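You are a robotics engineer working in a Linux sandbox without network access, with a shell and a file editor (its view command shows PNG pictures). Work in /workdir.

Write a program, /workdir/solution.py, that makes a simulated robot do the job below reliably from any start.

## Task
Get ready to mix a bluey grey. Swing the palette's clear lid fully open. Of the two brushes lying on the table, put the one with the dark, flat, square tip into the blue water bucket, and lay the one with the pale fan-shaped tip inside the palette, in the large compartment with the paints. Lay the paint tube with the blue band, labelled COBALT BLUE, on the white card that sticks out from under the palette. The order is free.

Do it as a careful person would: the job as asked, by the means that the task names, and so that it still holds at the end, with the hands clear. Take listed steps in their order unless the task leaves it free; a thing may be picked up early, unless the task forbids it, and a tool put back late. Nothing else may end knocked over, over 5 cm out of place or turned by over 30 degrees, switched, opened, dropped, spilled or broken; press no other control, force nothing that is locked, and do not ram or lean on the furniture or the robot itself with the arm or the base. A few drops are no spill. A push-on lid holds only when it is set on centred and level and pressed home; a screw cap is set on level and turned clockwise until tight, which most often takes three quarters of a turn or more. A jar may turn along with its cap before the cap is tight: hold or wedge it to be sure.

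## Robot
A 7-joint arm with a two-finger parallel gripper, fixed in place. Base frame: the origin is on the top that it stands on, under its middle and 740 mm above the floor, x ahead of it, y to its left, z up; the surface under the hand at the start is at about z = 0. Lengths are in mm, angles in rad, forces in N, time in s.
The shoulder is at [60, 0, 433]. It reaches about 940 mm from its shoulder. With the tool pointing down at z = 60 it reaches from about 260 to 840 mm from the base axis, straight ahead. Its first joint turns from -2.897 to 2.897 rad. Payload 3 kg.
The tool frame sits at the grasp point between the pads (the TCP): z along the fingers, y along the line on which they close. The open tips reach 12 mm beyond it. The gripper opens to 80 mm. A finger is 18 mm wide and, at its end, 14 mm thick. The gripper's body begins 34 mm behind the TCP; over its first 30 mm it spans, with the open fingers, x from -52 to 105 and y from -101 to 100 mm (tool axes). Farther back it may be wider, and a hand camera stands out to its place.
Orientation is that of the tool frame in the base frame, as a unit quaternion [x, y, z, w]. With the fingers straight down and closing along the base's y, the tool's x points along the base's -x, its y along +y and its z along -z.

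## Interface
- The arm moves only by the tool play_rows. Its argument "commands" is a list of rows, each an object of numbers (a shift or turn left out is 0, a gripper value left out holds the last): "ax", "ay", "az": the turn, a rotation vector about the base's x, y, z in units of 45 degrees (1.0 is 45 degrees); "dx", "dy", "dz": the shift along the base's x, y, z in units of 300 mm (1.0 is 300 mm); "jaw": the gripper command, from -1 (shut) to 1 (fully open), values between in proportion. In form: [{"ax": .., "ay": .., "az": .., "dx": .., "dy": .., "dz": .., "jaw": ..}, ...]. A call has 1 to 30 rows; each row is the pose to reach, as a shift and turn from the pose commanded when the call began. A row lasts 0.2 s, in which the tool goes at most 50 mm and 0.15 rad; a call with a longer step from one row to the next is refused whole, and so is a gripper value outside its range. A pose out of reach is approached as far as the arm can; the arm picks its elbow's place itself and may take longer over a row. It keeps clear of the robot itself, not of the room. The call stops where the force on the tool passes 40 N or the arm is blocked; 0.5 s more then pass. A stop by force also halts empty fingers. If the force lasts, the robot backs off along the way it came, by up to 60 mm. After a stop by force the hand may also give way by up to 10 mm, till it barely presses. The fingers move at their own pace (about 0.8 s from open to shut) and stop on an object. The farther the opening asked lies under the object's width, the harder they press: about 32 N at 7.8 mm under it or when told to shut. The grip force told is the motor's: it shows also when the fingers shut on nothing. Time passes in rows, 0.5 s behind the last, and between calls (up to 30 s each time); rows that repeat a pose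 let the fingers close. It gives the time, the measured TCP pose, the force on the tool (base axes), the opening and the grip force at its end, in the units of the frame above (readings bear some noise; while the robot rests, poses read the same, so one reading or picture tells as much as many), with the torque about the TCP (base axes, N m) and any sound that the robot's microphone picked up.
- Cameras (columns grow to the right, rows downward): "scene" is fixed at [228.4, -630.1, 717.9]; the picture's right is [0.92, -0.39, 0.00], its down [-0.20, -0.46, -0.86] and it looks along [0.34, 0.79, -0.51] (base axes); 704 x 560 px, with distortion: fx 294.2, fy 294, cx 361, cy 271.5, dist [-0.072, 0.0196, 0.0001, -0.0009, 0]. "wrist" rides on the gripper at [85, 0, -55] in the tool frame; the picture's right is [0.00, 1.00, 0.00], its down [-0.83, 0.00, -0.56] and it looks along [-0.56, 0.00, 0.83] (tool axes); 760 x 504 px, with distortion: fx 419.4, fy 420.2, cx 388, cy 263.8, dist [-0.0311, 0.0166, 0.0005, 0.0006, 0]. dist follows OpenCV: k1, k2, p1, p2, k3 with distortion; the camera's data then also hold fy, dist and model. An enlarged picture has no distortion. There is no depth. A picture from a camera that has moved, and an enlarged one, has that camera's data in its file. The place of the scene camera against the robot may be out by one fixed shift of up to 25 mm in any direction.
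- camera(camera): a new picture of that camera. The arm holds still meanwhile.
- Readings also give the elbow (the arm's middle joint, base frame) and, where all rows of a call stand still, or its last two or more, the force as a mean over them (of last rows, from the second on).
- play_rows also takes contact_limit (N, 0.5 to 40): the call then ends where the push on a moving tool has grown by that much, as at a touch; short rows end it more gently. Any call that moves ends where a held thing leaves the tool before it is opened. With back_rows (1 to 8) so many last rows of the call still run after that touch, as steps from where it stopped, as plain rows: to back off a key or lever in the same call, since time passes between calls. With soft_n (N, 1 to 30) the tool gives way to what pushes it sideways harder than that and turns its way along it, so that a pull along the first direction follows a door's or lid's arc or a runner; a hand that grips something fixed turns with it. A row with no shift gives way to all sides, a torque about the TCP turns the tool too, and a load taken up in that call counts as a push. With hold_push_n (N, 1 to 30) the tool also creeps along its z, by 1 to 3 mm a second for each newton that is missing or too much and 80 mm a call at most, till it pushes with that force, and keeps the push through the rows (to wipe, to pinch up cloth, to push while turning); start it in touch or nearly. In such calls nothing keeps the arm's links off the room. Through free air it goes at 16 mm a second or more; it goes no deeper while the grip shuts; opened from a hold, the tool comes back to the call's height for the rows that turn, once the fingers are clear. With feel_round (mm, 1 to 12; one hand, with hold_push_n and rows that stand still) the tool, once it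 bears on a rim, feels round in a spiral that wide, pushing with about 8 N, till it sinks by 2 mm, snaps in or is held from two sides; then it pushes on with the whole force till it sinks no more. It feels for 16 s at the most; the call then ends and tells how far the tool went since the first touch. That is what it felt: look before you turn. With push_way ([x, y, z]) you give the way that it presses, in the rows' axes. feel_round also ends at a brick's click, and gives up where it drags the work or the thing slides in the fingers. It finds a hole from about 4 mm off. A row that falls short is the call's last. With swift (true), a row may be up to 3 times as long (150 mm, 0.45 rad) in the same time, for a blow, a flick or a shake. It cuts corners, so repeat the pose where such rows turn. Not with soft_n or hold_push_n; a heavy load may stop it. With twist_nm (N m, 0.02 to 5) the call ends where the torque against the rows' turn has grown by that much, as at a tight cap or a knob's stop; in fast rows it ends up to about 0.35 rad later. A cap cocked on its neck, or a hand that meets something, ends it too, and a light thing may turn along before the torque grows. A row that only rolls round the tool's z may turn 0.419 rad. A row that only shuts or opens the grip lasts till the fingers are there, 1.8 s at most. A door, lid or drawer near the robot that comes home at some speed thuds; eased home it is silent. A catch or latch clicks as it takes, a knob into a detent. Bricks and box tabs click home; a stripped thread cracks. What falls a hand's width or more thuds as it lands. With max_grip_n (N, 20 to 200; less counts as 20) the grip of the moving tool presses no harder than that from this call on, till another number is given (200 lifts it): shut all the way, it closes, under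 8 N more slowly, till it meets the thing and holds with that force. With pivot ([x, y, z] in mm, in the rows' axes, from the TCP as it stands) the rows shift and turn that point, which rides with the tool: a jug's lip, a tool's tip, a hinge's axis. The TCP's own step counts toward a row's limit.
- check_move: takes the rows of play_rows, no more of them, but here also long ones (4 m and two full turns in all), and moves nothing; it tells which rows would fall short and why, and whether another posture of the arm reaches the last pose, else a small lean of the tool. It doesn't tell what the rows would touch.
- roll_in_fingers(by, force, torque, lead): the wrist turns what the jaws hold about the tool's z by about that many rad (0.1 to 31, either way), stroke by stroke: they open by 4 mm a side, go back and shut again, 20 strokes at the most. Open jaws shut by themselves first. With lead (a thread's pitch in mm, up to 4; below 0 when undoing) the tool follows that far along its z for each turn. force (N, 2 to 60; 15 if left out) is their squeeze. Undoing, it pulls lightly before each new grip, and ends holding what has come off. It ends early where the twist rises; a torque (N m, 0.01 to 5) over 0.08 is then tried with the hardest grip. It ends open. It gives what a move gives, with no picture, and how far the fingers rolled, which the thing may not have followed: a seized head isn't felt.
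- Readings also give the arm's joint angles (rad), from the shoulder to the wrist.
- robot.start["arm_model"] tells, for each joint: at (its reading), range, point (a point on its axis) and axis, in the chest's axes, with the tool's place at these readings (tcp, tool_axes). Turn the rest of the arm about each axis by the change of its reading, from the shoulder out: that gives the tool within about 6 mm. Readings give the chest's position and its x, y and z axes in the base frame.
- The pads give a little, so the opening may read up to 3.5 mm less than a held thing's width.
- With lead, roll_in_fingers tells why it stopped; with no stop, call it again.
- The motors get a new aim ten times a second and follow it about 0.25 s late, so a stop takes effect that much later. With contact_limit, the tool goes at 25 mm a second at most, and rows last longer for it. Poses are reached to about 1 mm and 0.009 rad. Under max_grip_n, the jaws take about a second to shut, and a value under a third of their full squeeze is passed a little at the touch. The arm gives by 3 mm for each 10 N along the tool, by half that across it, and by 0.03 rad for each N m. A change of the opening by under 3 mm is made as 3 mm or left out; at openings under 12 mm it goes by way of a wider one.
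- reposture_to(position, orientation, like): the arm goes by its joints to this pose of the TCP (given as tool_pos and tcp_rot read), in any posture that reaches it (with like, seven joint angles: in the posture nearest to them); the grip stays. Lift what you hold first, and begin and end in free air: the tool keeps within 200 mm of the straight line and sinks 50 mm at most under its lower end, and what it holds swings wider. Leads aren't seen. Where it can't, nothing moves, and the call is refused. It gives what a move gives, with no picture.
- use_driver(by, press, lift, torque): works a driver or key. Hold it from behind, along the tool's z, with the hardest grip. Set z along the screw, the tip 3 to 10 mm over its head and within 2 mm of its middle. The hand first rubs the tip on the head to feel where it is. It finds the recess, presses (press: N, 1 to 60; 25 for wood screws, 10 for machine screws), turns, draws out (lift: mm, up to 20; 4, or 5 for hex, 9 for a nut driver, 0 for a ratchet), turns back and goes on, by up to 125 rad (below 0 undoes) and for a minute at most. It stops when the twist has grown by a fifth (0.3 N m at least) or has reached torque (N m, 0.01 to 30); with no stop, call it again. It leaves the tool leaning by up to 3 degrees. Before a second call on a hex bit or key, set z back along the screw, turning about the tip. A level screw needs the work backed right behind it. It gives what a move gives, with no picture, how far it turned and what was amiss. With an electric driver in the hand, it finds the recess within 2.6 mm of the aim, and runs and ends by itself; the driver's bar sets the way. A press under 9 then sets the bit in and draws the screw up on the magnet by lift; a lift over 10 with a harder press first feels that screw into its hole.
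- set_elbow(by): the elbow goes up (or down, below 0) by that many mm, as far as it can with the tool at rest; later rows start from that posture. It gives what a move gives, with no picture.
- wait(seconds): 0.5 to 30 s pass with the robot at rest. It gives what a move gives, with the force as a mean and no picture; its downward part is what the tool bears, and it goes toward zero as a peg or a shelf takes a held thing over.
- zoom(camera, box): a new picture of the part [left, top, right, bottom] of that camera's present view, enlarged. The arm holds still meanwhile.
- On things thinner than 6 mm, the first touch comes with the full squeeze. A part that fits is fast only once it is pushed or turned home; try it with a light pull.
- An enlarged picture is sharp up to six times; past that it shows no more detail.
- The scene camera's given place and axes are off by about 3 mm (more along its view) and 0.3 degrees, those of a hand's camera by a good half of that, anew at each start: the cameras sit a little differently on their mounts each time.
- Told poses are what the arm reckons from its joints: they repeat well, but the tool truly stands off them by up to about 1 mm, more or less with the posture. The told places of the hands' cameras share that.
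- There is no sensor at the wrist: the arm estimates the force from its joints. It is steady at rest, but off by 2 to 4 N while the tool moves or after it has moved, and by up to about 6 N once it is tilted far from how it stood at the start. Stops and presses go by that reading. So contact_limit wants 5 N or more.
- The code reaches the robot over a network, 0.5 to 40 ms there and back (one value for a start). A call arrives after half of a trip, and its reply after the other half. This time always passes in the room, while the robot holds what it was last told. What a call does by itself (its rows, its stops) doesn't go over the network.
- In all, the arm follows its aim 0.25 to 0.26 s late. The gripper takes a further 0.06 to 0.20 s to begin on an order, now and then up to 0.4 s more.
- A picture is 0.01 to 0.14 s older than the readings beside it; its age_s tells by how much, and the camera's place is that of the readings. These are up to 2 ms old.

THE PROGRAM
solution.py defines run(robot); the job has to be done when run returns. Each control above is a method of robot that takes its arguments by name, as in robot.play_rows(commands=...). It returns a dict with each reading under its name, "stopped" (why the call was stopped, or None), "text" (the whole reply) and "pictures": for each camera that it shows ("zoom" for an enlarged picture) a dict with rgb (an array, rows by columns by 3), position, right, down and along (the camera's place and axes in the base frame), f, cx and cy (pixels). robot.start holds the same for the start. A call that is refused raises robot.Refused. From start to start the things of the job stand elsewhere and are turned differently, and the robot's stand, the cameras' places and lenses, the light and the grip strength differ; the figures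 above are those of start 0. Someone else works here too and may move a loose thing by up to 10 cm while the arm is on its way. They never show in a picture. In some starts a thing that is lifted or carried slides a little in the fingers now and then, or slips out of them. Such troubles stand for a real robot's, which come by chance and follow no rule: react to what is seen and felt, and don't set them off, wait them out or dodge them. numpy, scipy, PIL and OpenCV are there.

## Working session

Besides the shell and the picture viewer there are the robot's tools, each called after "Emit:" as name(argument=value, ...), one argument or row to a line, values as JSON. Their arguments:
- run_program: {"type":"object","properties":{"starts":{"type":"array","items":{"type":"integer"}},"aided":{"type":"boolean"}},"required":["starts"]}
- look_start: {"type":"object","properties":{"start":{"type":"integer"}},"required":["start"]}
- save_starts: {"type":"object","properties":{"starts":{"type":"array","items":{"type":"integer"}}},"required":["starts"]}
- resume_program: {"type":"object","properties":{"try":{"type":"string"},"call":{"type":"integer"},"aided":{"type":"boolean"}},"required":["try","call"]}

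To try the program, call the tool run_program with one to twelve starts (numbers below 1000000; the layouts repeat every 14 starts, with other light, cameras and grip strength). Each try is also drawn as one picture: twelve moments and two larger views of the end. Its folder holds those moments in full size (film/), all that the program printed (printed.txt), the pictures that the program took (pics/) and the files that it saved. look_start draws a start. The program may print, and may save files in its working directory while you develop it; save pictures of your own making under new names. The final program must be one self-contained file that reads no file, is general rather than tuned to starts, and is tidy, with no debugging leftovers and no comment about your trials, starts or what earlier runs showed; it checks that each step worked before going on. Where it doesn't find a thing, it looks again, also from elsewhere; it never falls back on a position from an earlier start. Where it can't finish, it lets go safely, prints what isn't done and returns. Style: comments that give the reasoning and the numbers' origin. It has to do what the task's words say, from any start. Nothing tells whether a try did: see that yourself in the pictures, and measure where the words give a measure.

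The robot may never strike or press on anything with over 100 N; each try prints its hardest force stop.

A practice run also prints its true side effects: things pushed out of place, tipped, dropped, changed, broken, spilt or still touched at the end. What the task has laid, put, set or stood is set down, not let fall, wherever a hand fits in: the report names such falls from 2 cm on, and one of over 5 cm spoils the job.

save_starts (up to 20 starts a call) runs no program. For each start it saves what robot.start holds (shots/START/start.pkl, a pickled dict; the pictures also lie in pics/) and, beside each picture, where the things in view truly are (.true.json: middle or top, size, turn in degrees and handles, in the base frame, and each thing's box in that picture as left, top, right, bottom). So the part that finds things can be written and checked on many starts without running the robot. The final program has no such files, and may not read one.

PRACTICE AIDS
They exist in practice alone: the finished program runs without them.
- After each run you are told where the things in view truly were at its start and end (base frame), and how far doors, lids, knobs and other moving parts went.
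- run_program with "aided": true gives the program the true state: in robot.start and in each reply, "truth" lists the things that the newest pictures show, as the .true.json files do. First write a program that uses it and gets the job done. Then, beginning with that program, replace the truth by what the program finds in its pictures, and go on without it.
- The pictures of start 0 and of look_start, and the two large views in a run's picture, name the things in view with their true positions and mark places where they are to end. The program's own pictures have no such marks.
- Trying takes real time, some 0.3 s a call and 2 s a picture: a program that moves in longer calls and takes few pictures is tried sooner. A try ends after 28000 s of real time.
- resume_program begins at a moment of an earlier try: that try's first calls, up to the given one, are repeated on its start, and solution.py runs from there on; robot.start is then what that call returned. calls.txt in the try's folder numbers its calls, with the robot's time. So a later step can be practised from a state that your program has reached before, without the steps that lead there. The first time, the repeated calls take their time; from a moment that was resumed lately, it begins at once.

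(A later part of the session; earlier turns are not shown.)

```bash
cd /workdir; cat dev/head.py dev/trace.py dev/p0_things.py dev/p1_geometry.py dev/p2_model.py
```

```text
import cv2
import numpy as np
from scipy import ndimage, optimize
from scipy.sparse.csgraph import dijkstra
from scipy.spatial.transform import Rotation

KNOWN = {'stopped', 'text', 'time', 'tool_pos', 'tcp_rot', 'force', 'torque', 'gripper_width', 'grip_force', 'joint angles', 'elbow', 'chest position', 'chest axes', 'truth', 'pictures', 'arm_model'}
def trace(arm, o):
    extra = {k: v for k, v in o.items() if k not in KNOWN and not k.startswith(('joints allow', 'mean force'))}
    if o['stopped'] or extra:
        print('  !', o['time'], o['stopped'], extra, o['tool_pos'], o['force'], o['gripper_width'], flush=True)
def truth_of(o, name):
    for t in o.get('truth', []):
        if t['name'] == name and 'centre' in t: return t
    for t in o.get('truth', []):
        if t['name'] == name: return t

# --------------------------------------------------------------------------------------
# The things' own measures (mm), taken from close pictures. The table is at z = 0.
# The frames of the card and of the palette's tray lie on the table under the tray's middle:
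# x to the front (where the lid's tab is), y along the hinge towards the narrow compartment.
# --------------------------------------------------------------------------------------

CARD_Z = 153.0                                   # the card lies on a chest of drawers
CARD_X, CARD_Y = (-118.0, 127.0), (-226.5, 158.0)
TRAY_X, TRAY_Y, TRAY_RIM_Z = 107.0, 156.0, 186.0
TRAY_FLOOR_Z, PAINT_Z, DIVIDER_Y = 157.0, 166.0, 115.0

HINGE = (-113.0, 0.0, 166.0)
LID_LENGTH, LID_HALF_WIDTH = 229.0, 163.0        # from the hinge to the front skirt
LID_SKIRT, LID_TOP = 24.0, 38.0                  # over the hinge, with the lid shut
TAB_END, TAB_UNDERSIDE = 239.0, 26.0             # likewise from and over the hinge
LID_OPEN = np.radians(109)

BUCKET_HEIGHT, BUCKET_FLOOR_Z = 186.0, 5.0
BUCKET_FOOT, BUCKET_MOUTH, BUCKET_RIM = 68.0, 97.0, 108.0     # radii

# A brush's frame is at its handle's end, with x towards the bristles.
HANDLE, FERRULE, BRUSH = 145.0, 178.0, 200.0     # where each part ends
BRUSH_AXIS_Z = 3.5
# The tube's frame is in the middle of its blue band, with x towards the crimp.
TUBE_CAP, TUBE_CRIMP, TUBE_WIDTH, TUBE_AXIS_Z = -38.0, 80.0, 28.0, 12.0


# --------------------------------------------------------------------------------------
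# Geometry. Poses are 4 x 4 matrices in the base frame; lengths are mm, angles rad.
# --------------------------------------------------------------------------------------

UP = np.array([0.0, 0.0, 1.0])
rad = np.radians


def unit(vector):
    vector = np.asarray(vector, float)
    return vector / np.linalg.norm(vector, axis=-1, keepdims=True)


def heading(angle):
    """The level unit vector at this angle from the x axis."""
    return np.array([np.cos(angle), np.sin(angle), 0.0])


def bearing(vector):
    return np.arctan2(vector[1], vector[0])


def pose(position=(0, 0, 0), turn=(0, 0, 0)):
    """The pose with this origin, turned by this rotation vector."""
    result = np.eye(4)
    result[:3, :3] = cv2.Rodrigues(np.array(turn, float))[0]
    result[:3, 3] = position
    return result


def aimed(position, z, x):
    """The pose with this z axis whose x axis comes as near to the given one as it can."""
    z = unit(z)
    x = unit(np.asarray(x, float) - z * np.dot(x, z))
    result = np.eye(4)
    result[:3] = np.column_stack([x, np.cross(z, x), z, position])
    return result


def shifted(frame, by):
    result = np.array(frame)
    result[..., :3, 3] += by
    return result


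def apply(frame, points):
    return np.asarray(points, float) @ frame[:3, :3].T + frame[:3, 3]


def turn_between(start, end):
    return Rotation.from_matrix(end[:3, :3] @ start[:3, :3].T).as_rotvec()


def interpolate(start, end, step, turn_step):
    """Evenly spaced poses on the straight way from start (left out) to end."""
    shift, turn = end[:3, 3] - start[:3, 3], turn_between(start, end)
    count = int(max(np.linalg.norm(shift) / step, np.linalg.norm(turn) / turn_step)) + 1
    origin = shifted(start, -start[:3, 3])
    return [pose(start[:3, 3] + shift * part, turn * part) @ origin
            for part in np.arange(1, count + 1) / count]


# --------------------------------------------------------------------------------------
# The arm's kinematics and its shape as a set of balls, for many postures at once.
# --------------------------------------------------------------------------------------

TIP = 12.0            # the fingertips reach this far beyond the TCP
FINGER_HALF = 9.0     # half of a finger's width


def hand_balls(opening):
    """Balls (x, y, z, radius) in the tool frame that fill the hand and its camera."""
    balls = [(x, y, -46, 11) for x in (-9, 9) for y in np.linspace(-91, 91, 14)]
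    balls += [(0, y, -68, 27) for y in np.linspace(-77, 77, 7)]
    balls += [(0, y, -95, 28) for y in (-72, -40, 40, 76)]
    balls += [(-42, y, z, 14) for y in (-9, 9) for z in (-57, -76)]     # box on the back
    balls += [(90, 0, -67, 19), (66, 0, -78, 10), (46, 0, -88, 10)]     # camera and stalk
    for side in (-1, 1):
        # A finger is 14 mm thick at its end and about 26 mm where it leaves the body.
        for z, thickness in ((5, 14), (-4, 15), (-13, 21), (-22, 26), (-31, 26)):
            balls += [(x, side * (opening / 2 + thickness - 7), z, 7) for x in (-2.5, 2.5)]
    return np.array(balls, float)


class Kinematics:
    """The arm as robot.start["arm_model"] describes it."""

    def __init__(self, start):
        model = start["arm_model"]
        chest = aimed(start["chest position"], start["chest axes"][2], start["chest axes"][0])
        self.zero = np.array(model["at"])
        self.low, self.high = np.array(model["range"]).T
        self.points = apply(chest, model["point"])
        self.axes = unit(np.array(model["axis"]) @ chest[:3, :3].T)
        self.tool_at_zero = chest @ aimed(model["tcp"], model["tool_axes"][2],
                                          model["tool_axes"][0])
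        self.shoulder = self.points[1]
        self.twists = np.zeros((7, 4, 4))
        for twist, point, axis in zip(self.twists, self.points, self.axes):
            twist[:3, :3] = np.cross(np.eye(3), axis)
            twist[:3, 3] = np.cross(point, axis)
        self.links, self.balls = self._link_balls()

    def _link_balls(self):
        """Strings of balls along the links; the radii are read off pictures of the arm."""
        _, shoulder, upper, elbow, wrist, _, flange = self.points
        a = self.axes
        forearm = wrist - a[4] * np.dot(wrist - elbow, a[4])
        housing = flange + a[6] * np.dot(wrist - flange, a[6])
        tool = self.tool_at_zero
        strings = [  # link, from, to, radius, number of balls
            (1, shoulder - 65 * a[1], shoulder + 65 * a[1], 68, 3),
            (2, shoulder + 90 * a[2], upper - 60 * a[2], 68, 4),
            (3, elbow - 55 * a[3], elbow + 55 * a[3], 62, 3),
            (4, forearm + 40 * a[4], forearm + 140 * a[4], 60, 3),
            (4, forearm + 190 * a[4] + 35 * a[5], wrist + 85 * a[5], 46, 6),
            (5, wrist, wrist + 45 * a[5], 58, 2),
            (5, housing - 35 * a[6], housing + 20 * a[6], 54, 2),
            (6, apply(tool, (0, 0, -150)), apply(tool, (0, 0, -118)), 46, 2),
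            (6, apply(tool, (0, -42, -133)), apply(tool, (0, -64, -133)), 30, 2)]
        links, balls = [], []
        for link, first, last, radius, count in strings:
            for centre in np.linspace(first, last, count):
                links.append(link)
                balls.append([*centre, radius])
        return np.array(links), np.array(balls)

    def motions(self, postures):
        """How each link has moved since the model's readings: (postures, 7, 4, 4)."""
        angles = (np.atleast_2d(postures) - self.zero)[:, :, None, None]
        moves = (np.eye(4) + np.sin(angles) * self.twists
                 + (1 - np.cos(angles)) * (self.twists @ self.twists))
        for joint in range(1, 7):
            moves[:, joint] = moves[:, joint - 1] @ moves[:, joint]
        return moves

    def tool(self, postures):
        return self.motions(postures)[:, 6] @ self.tool_at_zero

    def shape(self, postures, carried):
        """Centres of the links' balls and of those carried in the tool frame, and radii."""
        moves = self.motions(postures)
        own = moves[:, self.links]
        arm = np.einsum("nbij,bj->nbi", own[..., :3, :3], self.balls[:, :3]) + own[..., :3, 3]
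        tools = moves[:, 6] @ self.tool_at_zero
        hand = carried[:, :3] @ tools[:, :3, :3].transpose(0, 2, 1) + tools[:, None, :3, 3]
        return np.concatenate([arm, hand], axis=1), np.r_[self.balls[:, 3], carried[:, 3]]

    def slack(self, postures):
        """The least distance of any joint from the ends of its range."""
        return np.minimum(postures - self.low, self.high - postures).min(axis=-1)

    def solve(self, targets, seeds, rounds=60, centring=0.0):
        """Damped least squares from each seed; gives the postures and which of them arrived.

        With centring, the spare seventh freedom draws the joints away from their limits.
        """
        postures = np.array(seeds, float)
        middle, half = (self.high + self.low) / 2, (self.high - self.low) / 2
        arrived = np.zeros(len(postures), bool)
        busy = np.arange(len(postures))
        for round_ in range(rounds):
            moves = self.motions(postures[busy])
            tools = moves[:, 6] @ self.tool_at_zero
            turn = targets[busy, :3, :3] @ tools[:, :3, :3].transpose(0, 2, 1)
            # 300 mm count as much as 1 rad, which is about the arm's lever.
            error = np.hstack([(targets[busy, :3, 3] - tools[:, :3, 3]) / 300,
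                               Rotation.from_matrix(turn).as_rotvec()])
            near = np.abs(error).max(axis=1) < 2e-3
            drawing = centring > 0 and round_ < rounds // 2
            if not drawing:
                arrived[busy[near]] = True
                busy, moves, tools, error = busy[~near], moves[~near], tools[~near], error[~near]
                if not len(busy):
                    break
            axes = np.einsum("njab,jb->nja", moves[..., :3, :3], self.axes)
            points = np.einsum("njab,jb->nja", moves[..., :3, :3], self.points) + moves[..., :3, 3]
            columns = np.concatenate([np.cross(axes, tools[:, None, :3, 3] - points) / 300, axes], 2)
            drift = -centring * drawing * ((postures[busy] - middle) / half) ** 5
            error -= np.einsum("nj,njk->nk", drift, columns)
            normal = columns.transpose(0, 2, 1) @ columns + 1e-3 * np.eye(6)
            step = drift + (columns @ np.linalg.solve(normal, error[..., None]))[..., 0]
            step /= np.maximum(1, np.abs(step).max(axis=1, keepdims=True) / 0.4)
            postures[busy] = np.clip(postures[busy] + step, self.low + 0.03, self.high - 0.03)
        return postures, arrived
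```

```bash
cd /workdir; cat dev/p3_room.py dev/p4_arm.py
```

```text
# --------------------------------------------------------------------------------------
# What the arm has to keep clear of, and the search for postures and ways that do.
# --------------------------------------------------------------------------------------

def box(frame, xs, ys, zs):
    """The signed distance from a box that is given by its spans in a frame."""
    spans = np.array([xs, ys, zs], float)
    middle, half = apply(frame, spans.mean(axis=1)), np.ptp(spans, axis=1) / 2

    def distance(points):
        x, y, z = (np.abs((points - middle) @ frame[:3, :3]) - half).T
        outside = np.maximum(x, 0) ** 2 + np.maximum(y, 0) ** 2 + np.maximum(z, 0) ** 2
        return np.sqrt(outside) + np.minimum(np.maximum(np.maximum(x, y), z), 0)
    return distance


def turned_shape(centre, *outline):
    """The distance from a round thing; outline: (radius, z, radius, z, half thickness) lines."""
    def distance(points):
        radius = np.hypot(points[:, 0] - centre[0], points[:, 1] - centre[1])
        least = np.inf
        for r0, z0, r1, z1, half in outline:
            dr, dz = r1 - r0, z1 - z0
            part = np.clip(((radius - r0) * dr + (points[:, 2] - z0) * dz) / (dr**2 + dz**2), 0, 1)
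            gap = np.hypot(radius - r0 - part * dr, points[:, 2] - z0 - part * dz) - half
            least = np.minimum(least, gap)
        return least
    return distance


def lid_frame(tray, angle):
    """The lid's frame: on the hinge, x towards the tab, z through the lid's top."""
    return tray @ pose(HINGE, (0, -angle, 0))


class Room:
    """Named solids, each a function that gives the distances of points from it."""

    def __init__(self, kinematics):
        base = np.eye(4)
        self.column = turned_shape(kinematics.shoulder, (0, 130, 0, 400, 88))
        self.solids = {
            "table": lambda points: points[:, 2],
            "stand": box(base, (-195, 150), (-135, 220), (0, 100)),
            "post": turned_shape((-170, 165), (0, 100, 0, 1200, 45))}

    def set_furniture(self, card):
        """The chest under the card, the easel behind it and the cluttered ends of the table."""
        self.solids.update(
            chest=box(card, (-125, CARD_X[1]), CARD_Y, (0, CARD_Z)),
            knobs=box(card, (0, 146), (-50, -20), (25, 120)),
            easel=box(card, (-700, -183), (-110, 420), (0, 420)),
            canvas=box(card, (-700, -178), (-160, 460), (405, 1200)),
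            clutter_behind=box(card, (-700, -330), (-1200, 0), (0, 300)),
            clutter_beside=box(card, (-700, 205), (-1200, -605), (0, 230)),
            chair=box(card, (-700, 260), (520, 1200), (0, 330)))

    def set_palette(self, tray, lid_angles):
        """The tray, and its lid at each of the angles at which it may stand."""
        xs, ys, zs = (-TRAY_X, TRAY_X), (-TRAY_Y, TRAY_Y), (CARD_Z, TRAY_RIM_Z)
        parts = [box(tray, xs, ys, (CARD_Z, TRAY_FLOOR_Z)),
                 box(tray, (TRAY_X - 6, TRAY_X), ys, zs),
                 box(tray, (-TRAY_X, 6 - TRAY_X), ys, zs),
                 box(tray, xs, (-TRAY_Y, 6 - TRAY_Y), zs),
                 box(tray, xs, (DIVIDER_Y - 3, TRAY_Y), zs),
                 box(tray, (60, 125), (125, 145), (180, 196))]    # a brush handle juts out here
        leaves = [box(lid_frame(tray, angle), (-5, TAB_END), (-LID_HALF_WIDTH, LID_HALF_WIDTH),
                      (LID_SKIRT, LID_TOP)) for angle in lid_angles]
        self.solids["tray"] = lambda points: np.min([part(points) for part in parts], axis=0)
        self.solids["lid"] = lambda points: np.min([leaf(points) for leaf in leaves], axis=0)

    def set_bucket(self, centre):
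        lip = BUCKET_HEIGHT - 6
        self.solids["bucket"] = turned_shape(
            centre, (BUCKET_FOOT, 0, BUCKET_MOUTH + 2, lip, 3),
            (BUCKET_MOUTH + 5, lip, BUCKET_RIM - 2, lip - 14, 6))


LINK_BERTH = 10.0     # the links are modelled more coarsely than the hand, and the elbow drifts
WAY_BERTH = 30.0      # kept from everything on the way between two places of work


class Planner:
    def __init__(self, kinematics):
        self.kinematics = kinematics
        self.room = Room(kinematics)
        self.random = np.random.default_rng(0)

    def clearance(self, postures, carried, ignore=()):
        """For each posture, the least gap to the room and between the arm's own parts.

        The solids in ignore are ignored by the fingers and what they hold only.
        """
        postures = np.atleast_2d(postures)
        if len(postures) > 400:
            return np.concatenate([self.clearance(part, carried, ignore)
                                   for part in np.array_split(postures, len(postures) // 200)])
        centres, radii = self.kinematics.shape(postures, carried)
        links = np.r_[self.kinematics.links, np.full(len(carried), 7)]
        working = np.r_[np.zeros(len(self.kinematics.links), bool), carried[:, 2] > -35]
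        padded = radii + LINK_BERTH * (links < 6)
        points = centres.reshape(-1, 3)
        gaps = self.room.column(points).reshape(len(postures), -1) - padded
        least = gaps[:, links >= 4].min(axis=1)
        for name, solid in self.room.solids.items():
            gaps = solid(points).reshape(len(postures), -1) - padded
            counted = (links > 1) & ~(working & (name in ignore))
            least = np.minimum(least, gaps[:, counted].min(axis=1))
        # The hand can fold back onto the upper arm, the elbow and the forearm. It always
        # stands close to the forearm's end, so this gap is counted twice as wide.
        outer, inner = links == 7, links <= 4
        apart = np.linalg.norm(centres[:, outer, None] - centres[:, None, inner], axis=-1)
        apart -= radii[outer, None] + radii[None, inner]
        return np.minimum(least, 2 * apart.min(axis=(1, 2)) + 10)

    def seeds(self, targets, present):
        """Starting postures for each target: the present one and elbow-up ones facing it."""
        wrists = targets[:, :3, 3] - 210 * targets[:, :3, 2] - self.kinematics.shoulder
        family = [(0, 0.2, 0, 1.9, 0, 1.1, -0.8), (0, 0.2, 0, 1.9, 0, 1.1, 1.5),
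                  (0, 0.2, 0, 1.9, 0, 1.1, -3.0), (-0.2, 0.4, 0, 1.9, 1.5, 1.2, 0),
                  (0.2, 0.4, 0, 1.9, -1.5, 1.2, -1.5)]
        seeds = np.tile(np.vstack([family, present]), (len(targets), 1, 1))
        seeds[:, :-1, 0] += np.arctan2(wrists[:, 1], wrists[:, 0])[:, None]
        return np.clip(seeds, self.kinematics.low + 0.1, self.kinematics.high - 0.1)

    def follow(self, tracks, key, present, carried, ignore=(), berth=2.0):
        """Postures that take the tool along tracks (candidates, waypoints, 4, 4).

        The hardest waypoint, key, is solved first. From there the joints move as little as
        they can, as the arm's own controller moves them. Gives for each solution the index
        of its track, its postures and a cost for its nearness to obstacles and joint limits.
        """
        kinematics = self.kinematics
        tracks = np.array(tracks)
        seeds = self.seeds(tracks[:, key], present)
        index = np.repeat(np.arange(len(tracks)), seeds.shape[1])
        found, good = kinematics.solve(tracks[index, key], seeds.reshape(-1, 7), centring=0.3)
        _, distinct = np.unique(np.c_[index, np.round(found / 0.5)][good], axis=0,
                                return_index=True)
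        index, found = index[good][distinct], found[good][distinct]
        count = tracks.shape[1]
        key %= count
        postures = np.repeat(found[:, None], count, axis=1)
        gap = np.full(len(index), np.inf)
        for at in [key, *range(key - 1, -1, -1), *range(key + 1, count)]:
            if not len(index):
                break
            before = postures[:, at + np.sign(key - at)]
            postures[:, at], good = kinematics.solve(tracks[index, at], before, rounds=25)
            good &= np.abs(postures[:, at] - before).max(axis=1) < 0.7
            good &= kinematics.slack(postures[:, at]) > 0.08
            gap = np.minimum(gap, self.clearance(postures[:, at], carried, ignore))
            good &= gap > berth
            index, postures, gap = index[good], postures[good], gap[good]
        slack = kinematics.slack(postures).min(axis=1)
        # Below about 0.75 rad the elbow is nearly straight and the tool's path gets unsteady.
        stretch = np.maximum(0, 0.95 - postures[:, :, 3].min(axis=1))
        cost = (4 * np.maximum(0, 0.35 - slack) + 3 * stretch
                + 2 * np.exp(-(gap - berth) / 10) + 0.3 * np.abs(postures[:, key, 2]))
        return index, postures, cost

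    def way(self, start, goal, carried, risk=None):
        """Postures from start to goal between which the joints can go straight, or None.

        A lazily checked road map. risk rates tool positions that the way should shun.
        """
        kinematics = self.kinematics
        ends = np.array([start, goal])
        end_gaps, end_tools = self.clearance(ends, carried), kinematics.tool(ends)

        def passable(postures):
            # Near its ends the way may be as tight as they are; the berth grows from there.
            travelled = np.abs(postures[:, None] - ends).max(axis=2)
            needed = np.minimum(WAY_BERTH, (end_gaps - 3 + 60 * travelled).min(axis=1))
            return self.clearance(postures, carried) >= needed

        nodes = ends
        for spread in (0.15, 0.35, 0.7):
            backed = np.array([shifted(tool, up * UP - back * tool[:3, 2]) for tool in end_tools
                               for up in (0, 60, 130, 220) for back in (0, 80)])
            backed, good = kinematics.solve(backed, np.repeat(ends, 8, axis=0))
            pairs = self.random.choice(np.vstack([ends, backed[good]]), (160, 2))
            mixed = pairs[:, 0] + self.random.random((160, 1)) * (pairs[:, 1] - pairs[:, 0])
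            fresh = np.vstack([backed[good], mixed + self.random.normal(0, spread, mixed.shape)])
            fresh = fresh[kinematics.slack(fresh) > 0.08]
            nodes = np.vstack([nodes, fresh[passable(fresh)]])
            lengths = np.linalg.norm((nodes[:, None] - nodes) * (1.5, 1.5, 1, 1, .7, .7, .4), axis=2)
            if risk is not None:
                first, second = np.triu_indices(len(nodes))
                rated = np.zeros_like(lengths)
                for part in (1 / 6, 1 / 2, 5 / 6):
                    between = nodes[first] + part * (nodes[second] - nodes[first])
                    rated[first, second] += risk(kinematics.tool(between)) / 3
                lengths *= 1 + np.maximum(rated, rated.T)
            lengths += 0.25                      # each halt costs a little
            checked = set()
            for _ in range(250):
                _, previous = dijkstra(lengths, indices=1, return_predecessors=True)
                if previous[0] < 0:
                    break
                chain = [0]
                while chain[-1] != 1:
                    chain.append(previous[chain[-1]])
                for a, b in zip(chain, chain[1:]):
                    steps = int(np.abs(nodes[a] - nodes[b]).max() / 0.025) + 2
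                    if (a, b) in checked or passable(np.linspace(nodes[a], nodes[b], steps)).all():
                        checked.add((a, b))
                    else:
                        lengths[a, b] = lengths[b, a] = np.inf
                        break
                else:
                    return nodes[chain]
        return None


# --------------------------------------------------------------------------------------
# Moving the arm.
# --------------------------------------------------------------------------------------

class Setback(Exception):
    """A step did not go as planned; the thing has to be looked for again."""


class Arm:
    def __init__(self, robot):
        self.robot = robot
        self.reading = robot.start
        self.kinematics = Kinematics(robot.start)
        self.planner = Planner(self.kinematics)
        self.load = None          # balls in the tool frame for the thing held, if any
        self.least_width = 0.0    # an opening under this tells that the thing is gone

    @property
    def tool(self):
        result = pose(self.reading["tool_pos"])
        result[:3, :3] = Rotation.from_quat(self.reading["tcp_rot"]).as_matrix()
        return result

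    @property
    def posture(self):
        return np.array(self.reading["joint angles"], float)

    @property
    def width(self):
        return max(0.0, self.reading["gripper_width"])

    def carried(self):
        hand = hand_balls(self.width)
        return hand if self.load is None else np.vstack([hand, self.load])

    def _take(self, reply):
        """Notes a reply's readings; gives why the call was stopped, or None."""
        self.reading = reply
        trace(self, reply)  #DEV
        if self.load is not None and self.width < self.least_width:
            self.load = None
            raise Setback("it slipped out of the fingers")
        return reply["stopped"]

    def _rows(self, poses, opening=None):
        # Rows count from the commanded pose, which is the measured one to about 1 mm.
        here, rows = self.tool, []
        for target in poses:
            values = np.r_[(target[:3, 3] - here[:3, 3]) / 300, turn_between(here, target) / rad(45)]
            row = dict(zip(("dx", "dy", "dz", "ax", "ay", "az"), values.tolist()))
            if opening is not None:
                row["jaw"] = opening / 40 - 1
            rows.append(row)
        return rows

    def glide(self, targets, step=25.0, **options):
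        """Goes straight through the targets, step mm to a row; gives why it stopped, or None."""
        poses = [self.tool]
        for target in targets:
            poses += interpolate(poses[-1], target, step, min(0.12, step / 150))
        for first in range(1, len(poses), 30):
            stopped = self._take(self.robot.play_rows(
                commands=self._rows(poses[first:first + 30]), **options))
            if stopped:
                return stopped
        return None

    def settle(self, target, within=0.7, **options):
        """Takes out what the last move fell short by."""
        for _ in range(3):
            if np.linalg.norm(self.tool[:3, 3] - target[:3, 3]) < within:
                return None
            stopped = self.glide([target], step=3, **options)
            if stopped:
                return stopped
        return None

    def in_reach(self, targets):
        """Whether the controller itself can follow these poses from where it is."""
        return "would fall short" not in self.robot.check_move(commands=self._rows(targets))

    def set_opening(self, opening, **options):
        self._take(self.robot.play_rows(commands=self._rows([self.tool], opening), **options))

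    def wait(self, seconds):
        self._take(self.robot.wait(seconds=seconds))

    def travel(self, goal, risk=None):
        """Goes to a posture along a clear way, in hops short enough to be straight."""
        for _ in range(4):
            way = self.planner.way(self.posture, goal, self.carried(), risk)
            if way is None:
                raise Setback("no clear way was found")
            try:
                if not any(self._hop(posture) for posture in self._hops(way)):
                    return
            except self.robot.Refused as error:
                print("REFUSED", error)  #DEV
                continue
            if np.linalg.norm(self.reading["force"]) > 15:
                break
        raise Setback("the arm was stopped on its way")

    def _hops(self, way):
        for first, last in zip(way, way[1:]):
            tcp = self.kinematics.tool(np.linspace(first, last, 12))[:, :3, 3]
            length = np.linalg.norm(np.diff(tcp, axis=0), axis=1).sum()
            count = int(max(length / 280, np.abs(last - first)[:6].max() / 0.9)) + 1
            yield from np.linspace(first, last, count + 1)[1:]

    def _hop(self, posture):
        target = self.kinematics.tool(posture)[0]
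        return self._take(self.robot.reposture_to(
            position=target[:3, 3].tolist(), like=posture.tolist(),
            orientation=Rotation.from_matrix(target[:3, :3]).as_quat().tolist()))

    def picture(self, camera, window=None):
        if window is None:
            return Picture(self.robot.camera(camera=camera)["pictures"][camera])
        return Picture(self.robot.zoom(camera=camera, box=window)["pictures"]["zoom"])
```

```bash
cd /workdir; cat dev/y1.py; cat dev/vis.py dev/layouts.py
```

```text
def brush_grasp(at, tilt, side):
    z = np.array([np.sin(tilt), 0, -np.cos(tilt)])
    height = TIP * np.cos(tilt) + FINGER_HALF * abs(np.sin(tilt)) + 0.3 - BRUSH_AXIS_Z
    corner = -TIP * np.sin(tilt) + FINGER_HALF * np.cos(tilt) * np.sign(tilt) * (abs(tilt) > 0.1)
    return aimed((at + corner, 0, height), z, (side, 0, 0))
def brush_balls(G):
    return np.c_[apply(np.linalg.inv(G), [(s, 0, 0) for s in np.linspace(0, 195, 12)]), np.full(12, 3)]
def run(robot):
    arm = Arm(robot); P = arm.planner; st = robot.start; K = arm.kinematics
    t = truth_of(st, 'palette'); tray = pose([*(t.get('top') or t['centre'])[:2], 0], UP * rad(t['yaw'] - 0.3))
    P.room.set_furniture(tray); P.room.set_palette(tray, [0])
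    c = np.array([*truth_of(st, 'water bucket')['centre'][:2], 0]); P.room.set_bucket(c)
    def say(tag, *names):
        o = arm.reading; s = ''
        for n in names:
            t = truth_of(o, n)
            if t:
                s += f" | {n} {t['centre']} {t.get('yaw')} {t.get('tilt')} {t.get('now', '')}"
                if arm.load is not None: s += f" inhand {apply(np.linalg.inv(arm.tool), t['centre']).round(1)}"
        print(tag, o['time'], o['tool_pos'], 'F', o['force'], 'w', o['gripper_width'], o['grip_force'], s, flush=True)
    def best(tracks, key, carried, ignore=(), extra=None, berth=2):
        k, Q, cost = P.follow(tracks, key, arm.posture, carried, ignore, berth)
        if not len(k): raise Setback('no plan')
        cost = cost + 0.15 * np.linalg.norm(Q[:, 0] - arm.posture, axis=1) + (0 if extra is None else np.array(extra)[k])
        b = np.argmin(cost); print('   plan', k[b], 'of', len(set(k)), 'cost', cost[b].round(2), Q[b, key].round(2)); return k[b], Q[b]
    # lid
    tracks = []; ex = []
    for yaw in (0, 15, 30):
      for slide in (0, -60):
        p = rad(15); R = tray @ pose(turn=UP * rad(-yaw)) @ aimed((0, 0, 0), (-np.cos(p), 0, -np.sin(p)), UP)
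        hook = np.array([FINGER_HALF, -14 * np.sign(yaw), TIP])
        hook[1] = 14 * np.sign(yaw) * np.sign(-(R[:3, 1] @ tray[:3, 0]))
        def at(th, r, n, y=0):
            T = R.copy(); T[:3, 3] = apply(lid_frame(tray, rad(th)), (r, y, n)) - R[:3, :3] @ hook; return T
        y0 = -10 * np.sign(yaw)
        tracks.append([at(0, 275, 17, y0), at(0, 224, 17, y0), at(3, 224, 22, y0), at(12, 224, 24, y0), at(24, 218, 27, y0)] + [at(th, r, 29.5, y0 + slide * min(1, (th - 24) / 50)) for th, r in ((36, 208), (48, 203), (60, 200), (70, 200), (80, 200), (88, 200))] + [shifted(at(88, 200, 29.5, y0 + slide), 70 * tray[:3, 0])])
        ex.append(yaw / 40 + abs(slide) / 200)
    k, Q = best(tracks, 1, hand_balls(0), ('lid', 'tray'), ex); tr = tracks[k]
    arm.set_opening(0); arm.travel(Q[0]); arm.glide(tr[:1]); arm.glide(tr[1:2], step=5, contact_limit=8); say('under', 'palette lid')
    arm.glide(tr[2:3], step=2); say('lift', 'palette lid', 'palette')
    arm.glide(tr[3:9], step=14); say('70', 'palette lid'); arm.glide(tr[9:11], step=5); arm.wait(1); say('88', 'palette lid', 'palette'); arm.glide(tr[11:])
    P.room.set_palette(tray, [LID_OPEN])
    def brush_pose(name):
        t = truth_of(robot.camera(camera='wrist'), name) or truth_of(robot.camera(camera='scene'), name) or truth_of(st, name); h = heading(rad(t['yaw']))
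        return pose(np.array([*t['centre'][:2], BRUSH_AXIS_Z]) - 100 * h, UP * rad(t['yaw']))
    def tube_pose(name):
        t = truth_of(robot.camera(camera='wrist'), name) or truth_of(robot.camera(camera='scene'), name) or truth_of(st, name); a = rad(t['yaw'] + 90)
        return pose(np.array([*t['centre'][:2], TUBE_AXIS_Z]) - 26 * heading(a), UP * a)
    def pick(name, finder, Gs, ex, opening, balls, least):
        B = finder(name)
        tracks = [[shifted(B @ G, h * UP) for h in (110, 55, 0)] for G in Gs]
        k, Q = best(tracks, 2, hand_balls(opening), ('table',), ex); G = Gs[k]
        arm.set_opening(opening); arm.travel(Q[0]); B2 = finder(name)
        if np.abs(B2 - B).max() > 3: print('  MOVED', name, (B2 - B)[:3, 3].round()); return pick(name, finder, Gs, ex, opening, balls, least)
        arm.glide([shifted(B @ G, 25 * UP)]); say('above', name); arm.glide([B @ G], step=4, contact_limit=7); arm.settle(B @ G, contact_limit=7); say('down', name)
        print('   wanted', (B @ G)[:3, 3].round(1))
        arm.set_opening(0, max_grip_n=GRIP[name]); say('shut', name)
        if arm.width < least: raise Setback('missed')
        arm.load, arm.least_width = balls(G), least; say('held', name)
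        arm.glide([shifted(arm.tool, 15 * UP)], step=5); say('lift15', name); arm.glide([shifted(arm.tool, 70 * UP)]); robot.camera(camera='wrist'); say('lifted', name)
        return G
    def place(name, tracks, ex, ignore, open_by):
        k, Q = best(tracks, -1, arm.carried(), ignore, ex); tr = tracks[k]
        arm.travel(Q[0]); say('carried', name); arm.glide(tr[:-1], step=15); arm.glide(tr[-1:], step=5, contact_limit=7); say('lowered', name)
        pass
        arm.load = None; arm.set_opening(arm.width + open_by); arm.wait(1); say('released', name)
        arm.glide(tr[-2::-1], step=12); say('clear', name); robot.camera(camera='wrist')
    GRIP = {'fan stippler brush': 200, 'flat brush': 200, 'paint tube': 20}
    def tube():
        name = 'paint tube'
        opts = [(x, t, s) for x in (6, 18, 28) for t in (0, -15, -28, 15) for s in (1, -1)]
        Gs = [aimed((x - 4 * np.sin(rad(t)), 0, 3 + abs(t) / 12), (np.sin(rad(t)), 0, -np.cos(rad(t))), (s, 0, 0)) for x, t, s in opts]
        G = pick(name, tube_pose, Gs, [x / 30 + abs(t) / 25 for x, t, s in opts], 46, lambda G: np.c_[apply(np.linalg.inv(G), [(s, 0, 0) for s in (-25, 0, 25, 50, 70)]), np.full(5, 12)], 10)
        tracks = [[shifted(tray @ pose((x - 20 * np.cos(a), -199.5, CARD_Z + TUBE_AXIS_Z + 1), UP * a) @ G, h * UP) for h in (70, 25, 0)] for x in (10, 35) for a in (0, np.pi)]
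        place(name, tracks, None, ('chest', 'tray'), 7)
    def fan():
        name = 'fan stippler brush'
        opts = [(x, t, s) for x in (110, 70, 135) for t in (0, 20, -20) for s in (1, -1)]
        Gs = [brush_grasp(x, rad(t), s) for x, t, s in opts]
        G = pick(name, brush_pose, Gs, [abs(x - 110) / 60 + abs(t) / 25 for x, t, s in opts], 30, brush_balls, 1.5)
        tracks = [[shifted(tray @ pose((10, -20 - 100 * np.sin(a), PAINT_Z + BRUSH_AXIS_Z), UP * a) @ G, h * UP) for h in (80, 25, 0)] for a in (np.pi / 2, -np.pi / 2)]
        place(name, tracks, None, (), 14)
    def flat():
        name = 'flat brush'
        Gs = [brush_grasp(18, rad(t), s) for t, s in ((28, -1), (35, 1), (20, -1), (20, 1))]
        G = pick(name, brush_pose, Gs, [0, 0.3, 0.6, 1], 30, brush_balls, 1.0)
        rng = np.random.default_rng(0)
        N = 12000; r = 58 * np.sqrt(rng.random(N)); a = rng.random(N) * 2 * np.pi; gap = rng.uniform(2, 40, N) + EXTRA_GAP
        tip = np.c_[r * np.cos(a), r * np.sin(a), BUCKET_FLOOR_Z + gap]; lean = rad(rng.uniform(8, 40, N)); az = rng.random(N) * 2 * np.pi; roll = rng.random(N) * 2 * np.pi
        hd = np.c_[np.cos(az), np.sin(az), 0 * az]; up = hd * np.sin(lean)[:, None] + UP * np.cos(lean)[:, None]
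        L = rad(np.arange(0, 70, 1.)); end = tip[:, None, :2] + hd[:, None, :2] * (np.minimum(BRUSH, 181 / np.cos(L)) * np.sin(L))[None, :, None]; ez = np.minimum(186, 5 + BRUSH * np.cos(L))
        hit = np.linalg.norm(end, axis=2) > (BUCKET_FOOT + (BUCKET_MOUTH - BUCKET_FOOT) * ez / 186 - 3); Lr = L[hit.argmax(1)]
        fall = gap + 100 * np.maximum(0, np.cos(lean) - np.cos(Lr))
        B = np.zeros((N, 4, 4)); B[:, 3, 3] = 1; x = -up; y0 = unit(np.cross(UP, x)); z0 = np.cross(x, y0); y = y0 * np.cos(roll)[:, None] + z0 * np.sin(roll)[:, None]
        B[:, :3, 0] = x; B[:, :3, 1] = y; B[:, :3, 2] = np.cross(x, y); B[:, :3, 3] = c + tip + up * BRUSH
        tools = B @ G; idx = np.nonzero(np.linalg.norm(tools[:, :3, 3] - 210 * tools[:, :3, 2] - K.shoulder, axis=1) < 800)[0]
        carried = np.vstack([hand_balls(18), brush_balls(G)])
        pts = (carried[:, :3] @ tools[idx, :3, :3].transpose(0, 2, 1) + tools[idx, None, :3, 3]).reshape(-1, 3)
        g = np.min([s(pts) for s in P.room.solids.values()], axis=0).reshape(len(idx), -1) - carried[:, 3]
        idx = idx[g.min(1) > 6]; idx = idx[np.argsort(fall[idx])][:200]
        tracks = [[shifted(tools[j], h * UP) for h in (215, 160, 110, 65, 25, 0)] for j in idx]
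        k, Q = best(tracks, -1, carried, ('table',), fall[idx] / 8, 5); j = idx[k]; print('   fall', fall[j].round(), 'gap', gap[j].round(), 'lean', np.degrees(lean[j]).round(), 'planned centre', apply(B[j], (100, 0, 0)).round())
        place(name, [tracks[k]], None, ('table',), 14)
    for f in STEPS:
        for attempt in range(2):
            try: locals()[f](); break
            except Setback as e:
                print('SETBACK', f, e); arm.load = None; say('after', 'flat brush', 'fan stippler brush', 'paint tube'); arm.glide([shifted(arm.tool, 60 * UP)])
STEPS = ['tube', 'fan', 'flat']; EXTRA_GAP = 0
import json,numpy as np,cv2
from PIL import Image
UP=np.array([0,0,1.])
def load(path):
    d=json.load(open(path+'.json')); d['rgb']=np.array(Image.open(path+'.png').convert('RGB')); return d
def KD(c):
    return np.array([[c['f'],0,c['cx']],[0,c.get('fy',c['f']),c['cy']],[0,0,1.]]), np.array(c.get('dist',[0]*5),float)
def axes(c): return np.array([c['right'],c['down'],c['along']],float)
def proj(c,P):
    P=np.asarray(P,float); X=(P-np.array(c['position']))@axes(c).T
    K,D=KD(c); x=X[...,0]/X[...,2]; y=X[...,1]/X[...,2]; r2=x*x+y*y
    k=1+D[0]*r2+D[1]*r2**2+D[4]*r2**3
    xd=x*k+2*D[2]*x*y+D[3]*(r2+2*x*x); yd=y*k+D[2]*(r2+2*y*y)+2*D[3]*x*y
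    o=np.stack([K[0,0]*xd+K[0,2],K[1,1]*yd+K[1,2]],-1); o[(X[...,2]<=1)|(r2>3)]=-1e4
    return o
def ray(c,px):
    K,D=KD(c); n=cv2.undistortPoints(np.array(px,float).reshape(-1,1,2),K,D).reshape(-1,2)
    d=np.c_[n,np.ones(len(n))]@axes(c); return d/np.linalg.norm(d,axis=1)[:,None]
def onz(c,px,z):
    d=ray(c,px); o=np.array(c['position']); return o+d*((z-o[2])/d[:,2])[:,None]
def tri(*obs):
    A=np.zeros((3,3));b=np.zeros(3)
    for c,px in obs:
        d=ray(c,px)[0];M=np.eye(3)-np.outer(d,d);A+=M;b+=M@np.array(c['position'])
    P=np.linalg.solve(A,b); return P,[float(np.round(np.linalg.norm(proj(c,P[None])[0]-px),1)) for c,px in obs]
class Fr:
    def __init__(s,x,y,yaw):
        s.c=np.array([x,y,0.]);a=np.radians(yaw);s.u=np.array([np.cos(a),np.sin(a),0]);s.v=np.cross(UP,s.u);s.M=np.array([s.u,s.v,UP])
    def loc(s,P): return np.round((np.array(P)-s.c)@s.M.T,1)
    def glob(s,L): return np.array(L,float)@s.M+s.c
def ortho(c,F,z,ur,vr,res=1.0,grid=None):
    U,V=np.meshgrid(np.arange(ur[0],ur[1],res),np.arange(vr[0],vr[1],res),indexing='ij')
    px=proj(c,F.glob(np.stack([U,V,U*0+z],-1))).astype(np.float32)
    im=cv2.remap(c['rgb'],px[...,0],px[...,1],cv2.INTER_CUBIC)
    if grid:
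        for g in range(int(np.ceil(ur[0]/grid))*grid,ur[1],grid):
            r=int((g-ur[0])/res); im[r,::4]=(255,255,0); cv2.putText(im,str(g),(2,r-2),0,0.35,(0,255,255))
        for g in range(int(np.ceil(vr[0]/grid))*grid,vr[1],grid):
            r=int((g-vr[0])/res); im[::4,r]=(255,255,0); cv2.putText(im,str(g),(r+2,10),0,0.35,(0,255,255))
    return im
import json,pickle,numpy as np
def layout(i):
    seen={}
    for cam in ['scene','wrist']:
        for t in json.load(open(f'/workdir/shots/{i}/pics/000_{cam}.true.json'))['things']:
            if t['name']=='palette' and 'top' not in t: continue
            seen[t['name']]=t
    return pickle.load(open(f'/workdir/shots/{i}/start.pkl','rb')),seen
```

```bash
cd /workdir; cut -c1-230 runs/010_start5/printed.txt; ls runs/010_start5 runs/010_start5/pics
```

```text
   plan 0 of 4 cost 0.97 [-1.47  0.63 -0.    2.15  1.49  1.32  0.38]
under 10.5 [288.2, -481.0, 177.7] F [-2.8, -0.6, -0.5] w 0.0 29.4  | palette lid [409.0, -471.0, 197.0] None None 0.3
lift 12.8 [288.3, -481.0, 194.7] F [-1.4, -0.2, -0.7] w 0.0 28.1  | palette lid [411.0, -471.0, 204.0] None None 3.4 | palette [412.0, -471.0, 169.0] -175.0 0 
70 17.7 [470.7, -466.3, 358.2] F [-2.4, -1.0, 0.0] w 0.0 28.7  | palette lid [514.0, -462.0, 285.0] None None 69.9
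88 22.3 [533.1, -460.6, 361.1] F [-2.0, -0.5, 0.2] w 0.0 28.4  | palette lid [591.0, -456.0, 265.0] None None 109.0 | palette [412.0, -471.0, 169.0] -175.0 0 
   plan 1 of 23 cost 1.51 [ 0.56  0.79 -0.37  2.61  2.26  0.34 -0.43]
above 31.1 [299.3, -56.5, 39.5] F [-1.2, 0.0, 1.5] w 45.8 0.0  | paint tube [300.0, -76.0, 8.0] -180.0 82 
down 35.1 [299.5, -55.9, 14.9] F [-1.3, -0.4, 0.4] w 45.8 0.2  | paint tube [300.0, -76.0, 8.0] -180.0 82 
   wanted [300. -56.  15.]
shut 36.8 [299.8, -56.3, 14.9] F [-1.7, -0.4, 0.2] w 26.0 18.2  | paint tube [299.0, -75.0, 8.0] -180.0 82 
held 36.8 [299.8, -56.3, 14.9] F [-1.7, -0.4, 0.2] w 26.0 18.2  | paint tube [299.0, -75.0, 8.0] -180.0 82  inhand [-18.7  -0.8   7. ]
lift15 38.0 [299.8, -56.2, 30.2] F [-1.6, -0.3, -2.1] w 26.0 17.2  | paint tube [299.0, -75.0, 24.0] -180.0 82  inhand [-18.8  -0.8   6.3]
lifted 39.7 [300.1, -56.2, 100.6] F [-0.8, -0.3, -2.8] w 25.5 17.9  | paint tube [300.0, -78.0, 94.0] 180.0 82  inhand [-21.8  -0.1   6.6]
   plan 1 of 4 cost 0.77 [-0.72  0.21 -0.    2.67  0.    0.27 -0.81]
carried 44.9 [371.1, -274.3, 238.7] F [-0.6, 0.8, -1.1] w 25.2 16.9  | paint tube [394.0, -273.0, 232.0] -87.0 81  inhand [-22.9  -0.5   6.7]
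lowered 48.1 [372.1, -273.6, 169.3] F [-1.2, -0.8, -0.6] w 25.0 18.0  | paint tube [395.0, -272.0, 163.0] -86.0 81  inhand [-22.9  -0.3   6.4]
released 50.5 [371.6, -273.8, 167.9] F [-0.8, -1.1, 0.2] w 32.0 0.0  | paint tube [395.0, -271.0, 161.0] -86.0 82 
clear 52.4 [371.5, -274.2, 239.6] F [-1.4, -0.6, -1.4] w 32.0 0.0  | paint tube [395.0, -271.0, 161.0] -86.0 82 
   plan 1 of 18 cost 0.95 [-0.89  0.78 -0.28  2.47  2.01  0.21  0.19]
above 59.6 [83.9, -310.5, 37.5] F [-0.9, -0.1, 0.3] w 29.0 0.0  | fan stippler brush [94.0, -311.0, 4.0] 171.0 0 
down 62.2 [84.0, -309.0, 12.7] F [-0.7, 1.3, 4.7] w 29.0 0.0  | fan stippler brush [94.0, -311.0, 4.0] 171.0 0 
   wanted [  84.1 -309.4   12.3]
  ! 63.1 stopped in row 1: the force on the tool passed its limit at 40 N (the readings are from after the stop); the commanded pose is now the measured one {'stops so far': '1, the hardest at 40 N', 'stopped in row 1': 'the force
shut 63.1 [84.1, -309.2, 12.7] F [-1.2, -0.1, 0.3] w 7.5 36.6  | fan stippler brush [95.0, -311.0, 4.0] 171.0 0 
held 63.1 [84.1, -309.2, 12.7] F [-1.2, -0.1, 0.3] w 7.5 36.6  | fan stippler brush [95.0, -311.0, 4.0] 171.0 0  inhand [11.1  0.1  8.6]
  ! 64.4 None {'stops so far': '1, the hardest at 40 N'} [83.7, -309.3, 28.1] [-0.7, -0.6, -1.4] 9.0
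lift15 64.4 [83.7, -309.3, 28.1] F [-0.7, -0.6, -1.4] w 9.0 0.1  | fan stippler brush [95.0, -311.0, 4.0] 171.0 0  inhand [11.6 -0.1 24. ]
  ! 65.5 None {'stops so far': '1, the hardest at 40 N'} [83.8, -309.3, 97.7] [-1.6, -0.5, 0.1] 9.0
lifted 65.5 [83.8, -309.3, 97.7] F [-1.6, -0.5, 0.1] w 9.0 0.1  | fan stippler brush [95.0, -311.0, 4.0] 171.0 0  inhand [11.9 -0.1 93.6]
   plan 0 of 2 cost 1.26 [-0.77  0.49 -0.16  2.12  0.14  0.54  0.46]
  ! 67.2 None {'stops so far': '1, the hardest at 40 N'} [111.5, -484.5, 181.2] [-1.0, -0.1, -0.4] 9.0
  ! 68.5 None {'stops so far': '1, the hardest at 40 N'} [54.7, -590.3, 317.7] [-0.7, -0.7, 0.0] 9.0
  ! 69.6 None {'stops so far': '1, the hardest at 40 N'} [243.7, -553.5, 287.5] [-1.4, -1.3, 0.2] 9.0
  ! 70.7 None {'stops so far': '1, the hardest at 40 N'} [402.4, -460.9, 258.7] [-0.8, -0.5, -0.6] 9.0
carried 70.7 [402.4, -460.9, 258.7] F [-0.8, -0.5, -0.6] w 9.0 0.1  | fan stippler brush [95.0, -311.0, 4.0] 171.0 0  inhand [ 175.7 -293.1  255.1]
  ! 72.2 None {'stops so far': '1, the hardest at 40 N'} [400.6, -462.7, 203.1] [-1.1, 0.1, 0.7] 9.0
  ! 73.7 None {'stops so far': '1, the hardest at 40 N'} [401.0, -461.9, 177.9] [-2.0, -0.7, 1.1] 9.0
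lowered 73.7 [401.0, -461.9, 177.9] F [-2.0, -0.7, 1.1] w 9.0 0.0  | fan stippler brush [95.0, -311.0, 4.0] 171.0 0  inhand [ 174.6 -292.9  174.4]
  ! 74.8 None {'stops so far': '1, the hardest at 40 N'} [401.0, -461.8, 177.9] [-2.0, -0.6, 1.1] 23.0
  ! 76.3 None {'stops so far': '1, the hardest at 40 N'} [401.0, -461.8, 177.9] [-2.2, -0.7, 1.0] 23.0
released 76.3 [401.0, -461.8, 177.9] F [-2.2, -0.7, 1.0] w 23.0 0.0  | fan stippler brush [95.0, -311.0, 4.0] 171.0 0 
  ! 78.5 None {'stops so far': '1, the hardest at 40 N'} [400.4, -461.7, 258.8] [-1.2, 0.4, -0.4] 23.0
clear 78.5 [400.4, -461.7, 258.8] F [-1.2, 0.4, -0.4] w 23.0 0.2  | fan stippler brush [95.0, -311.0, 4.0] 171.0 0 
   plan 3 of 2 cost 1.81 [-1.4   1.01  0.04  1.63 -0.41  0.79 -0.48]
  ! 79.4 None {'stops so far': '1, the hardest at 40 N'} [400.6, -461.8, 258.5] [-1.2, 0.1, 0.1] 30.0
  ! 80.8 None {'stops so far': '1, the hardest at 40 N'} [261.0, -560.1, 251.8] [0.2, -0.9, -0.6] 30.0
  ! 82.7 None {'stops so far': '1, the hardest at 40 N'} [94.6, -616.2, 249.1] [-1.2, 0.0, -1.0] 30.0
  ! 84.1 None {'stops so far': '1, the hardest at 40 N'} [158.4, -591.2, 124.7] [-0.3, -0.7, 1.3] 30.0
  ! 85.5 None {'stops so far': '1, the hardest at 40 N'} [156.5, -592.3, 40.2] [-0.4, -0.4, 0.8] 30.0
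above 85.5 [156.5, -592.3, 40.2] F [-0.4, -0.4, 0.8] w 30.0 0.1  | flat brush [91.0, -551.0, 5.0] 148.0 0 
  ! 87.4 None {'stops so far': '1, the hardest at 40 N'} [157.0, -592.6, 15.3] [-0.8, 0.8, 4.8] 30.0
  ! 88.1 None {'stops so far': '1, the hardest at 40 N'} [157.0, -592.6, 15.4] [1.3, -2.0, 3.9] 30.0
  ! 88.8 None {'stops so far': '1, the hardest at 40 N'} [157.0, -592.5, 15.4] [0.3, -3.1, 5.8] 30.0
  ! 89.6 None {'stops so far': '1, the hardest at 40 N'} [157.1, -592.6, 15.3] [-0.4, -2.4, 7.4] 30.0
down 89.6 [157.1, -592.6, 15.3] F [-0.4, -2.4, 7.4] w 30.0 0.1  | flat brush [91.0, -551.0, 5.0] 148.0 0 
   wanted [ 156.8 -592.1   14.7]
  ! 90.7 None {'stops so far': '1, the hardest at 40 N'} [157.9, -592.0, 15.2] [0.2, 0.9, 9.5] 4.8
shut 90.7 [157.9, -592.0, 15.2] F [0.2, 0.9, 9.5] w 4.8 36.7  | flat brush [91.0, -551.0, 5.0] 148.0 0 
held 90.7 [157.9, -592.0, 15.2] F [0.2, 0.9, 9.5] w 4.8 36.7  | flat brush [91.0, -551.0, 5.0] 148.0 0  inhand [70.4 -0.1 36.1]
  ! 92.7 None {'stops so far': '1, the hardest at 40 N'} [155.5, -591.7, 26.9] [-0.9, 0.2, -1.2] 4.8
lift15 92.7 [155.5, -591.7, 26.9] F [-0.9, 0.2, -1.2] w 4.8 36.9  | flat brush [89.0, -550.0, 16.0] 148.0 0  inhand [70.1  0.6 36.9]
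  ! 94.0 None {'stops so far': '1, the hardest at 40 N'} [155.3, -591.5, 97.5] [-0.7, 0.2, -0.5] 4.8
lifted 94.0 [155.3, -591.5, 97.5] F [-0.7, 0.2, -0.5] w 4.8 37.7  | flat brush [89.0, -550.0, 87.0] 148.0 0  inhand [70.   0.6 36.5]
   plan 2 of 142 cost 3.07 [-1.03  1.29 -0.21  0.96  0.85  0.16 -0.63]
   fall 11.0 gap 6.0 lean 25.0 planned centre [ 368. -797.  102.]
   plan 0 of 1 cost 1.34 [-1.03  1.29 -0.21  0.96  0.85  0.16 -0.63]
  ! 96.5 None {'stops so far': '1, the hardest at 40 N'} [195.6, -688.3, 209.6] [-0.9, 0.0, -0.9] 4.8
  ! 97.8 None {'stops so far': '1, the hardest at 40 N'} [250.5, -761.1, 366.7] [-2.0, -0.2, -1.3] 4.8
  ! 99.0 None {'stops so far': '1, the hardest at 40 N'} [375.5, -818.5, 391.7] [-3.1, -0.8, 0.0] 4.5
carried 99.0 [375.5, -818.5, 391.7] F [-3.1, -0.8, 0.0] w 4.5 36.3  | flat brush [367.0, -796.0, 316.0] 111.0 66  inhand [70.6 -0.9 36.3]
  ! 102.7 None {'stops so far': '1, the hardest at 40 N'} [374.7, -818.2, 201.7] [-2.2, -2.6, 1.1] 4.0
  ! 104.4 None {'stops so far': '1, the hardest at 40 N'} [375.9, -818.6, 176.4] [-2.1, -1.3, 0.9] 4.0
lowered 104.4 [375.9, -818.6, 176.4] F [-2.1, -1.3, 0.9] w 4.0 37.3  | flat brush [368.0, -796.0, 101.0] 111.0 68  inhand [70.1 -0.5 36.6]
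  ! 105.3 None {'stops so far': '1, the hardest at 40 N'} [375.8, -818.6, 176.3] [-2.4, -0.7, 1.0] 18.0
  ! 106.8 None {'stops so far': '1, the hardest at 40 N'} [375.8, -818.6, 176.3] [-2.3, -0.8, 1.0] 18.0
released 106.8 [375.8, -818.6, 176.3] F [-2.3, -0.8, 1.0] w 18.0 0.0  | flat brush [355.0, -778.0, 63.0] 103.0 35 
  ! 111.5 None {'stops so far': '1, the hardest at 40 N'} [375.2, -818.6, 391.9] [-2.0, -0.6, -0.8] 18.0
clear 111.5 [375.2, -818.6, 391.9] F [-2.0, -0.6, -0.8] w 18.0 0.1  | flat brush [355.0, -778.0, 63.0] 103.0 35 
runs/010_start5:
calls.txt
film
film.png
pics
printed.txt
solution.py

runs/010_start5/pics:
000_scene.json
000_scene.png
000_wrist.json
000_wrist.png
016_wrist.json
016_wrist.png
022_wrist.json
022_wrist.png
033_wrist.json
033_wrist.png
044_wrist.json
044_wrist.png
045_wrist.json
045_wrist.png
051_wrist.json
051_wrist.png
059_wrist.json
059_wrist.png
071_wrist.json
071_wrist.png
072_wrist.json
072_wrist.png
078_wrist.json
078_wrist.png
089_wrist.json
089_wrist.png
101_wrist.json
101_wrist.png
```

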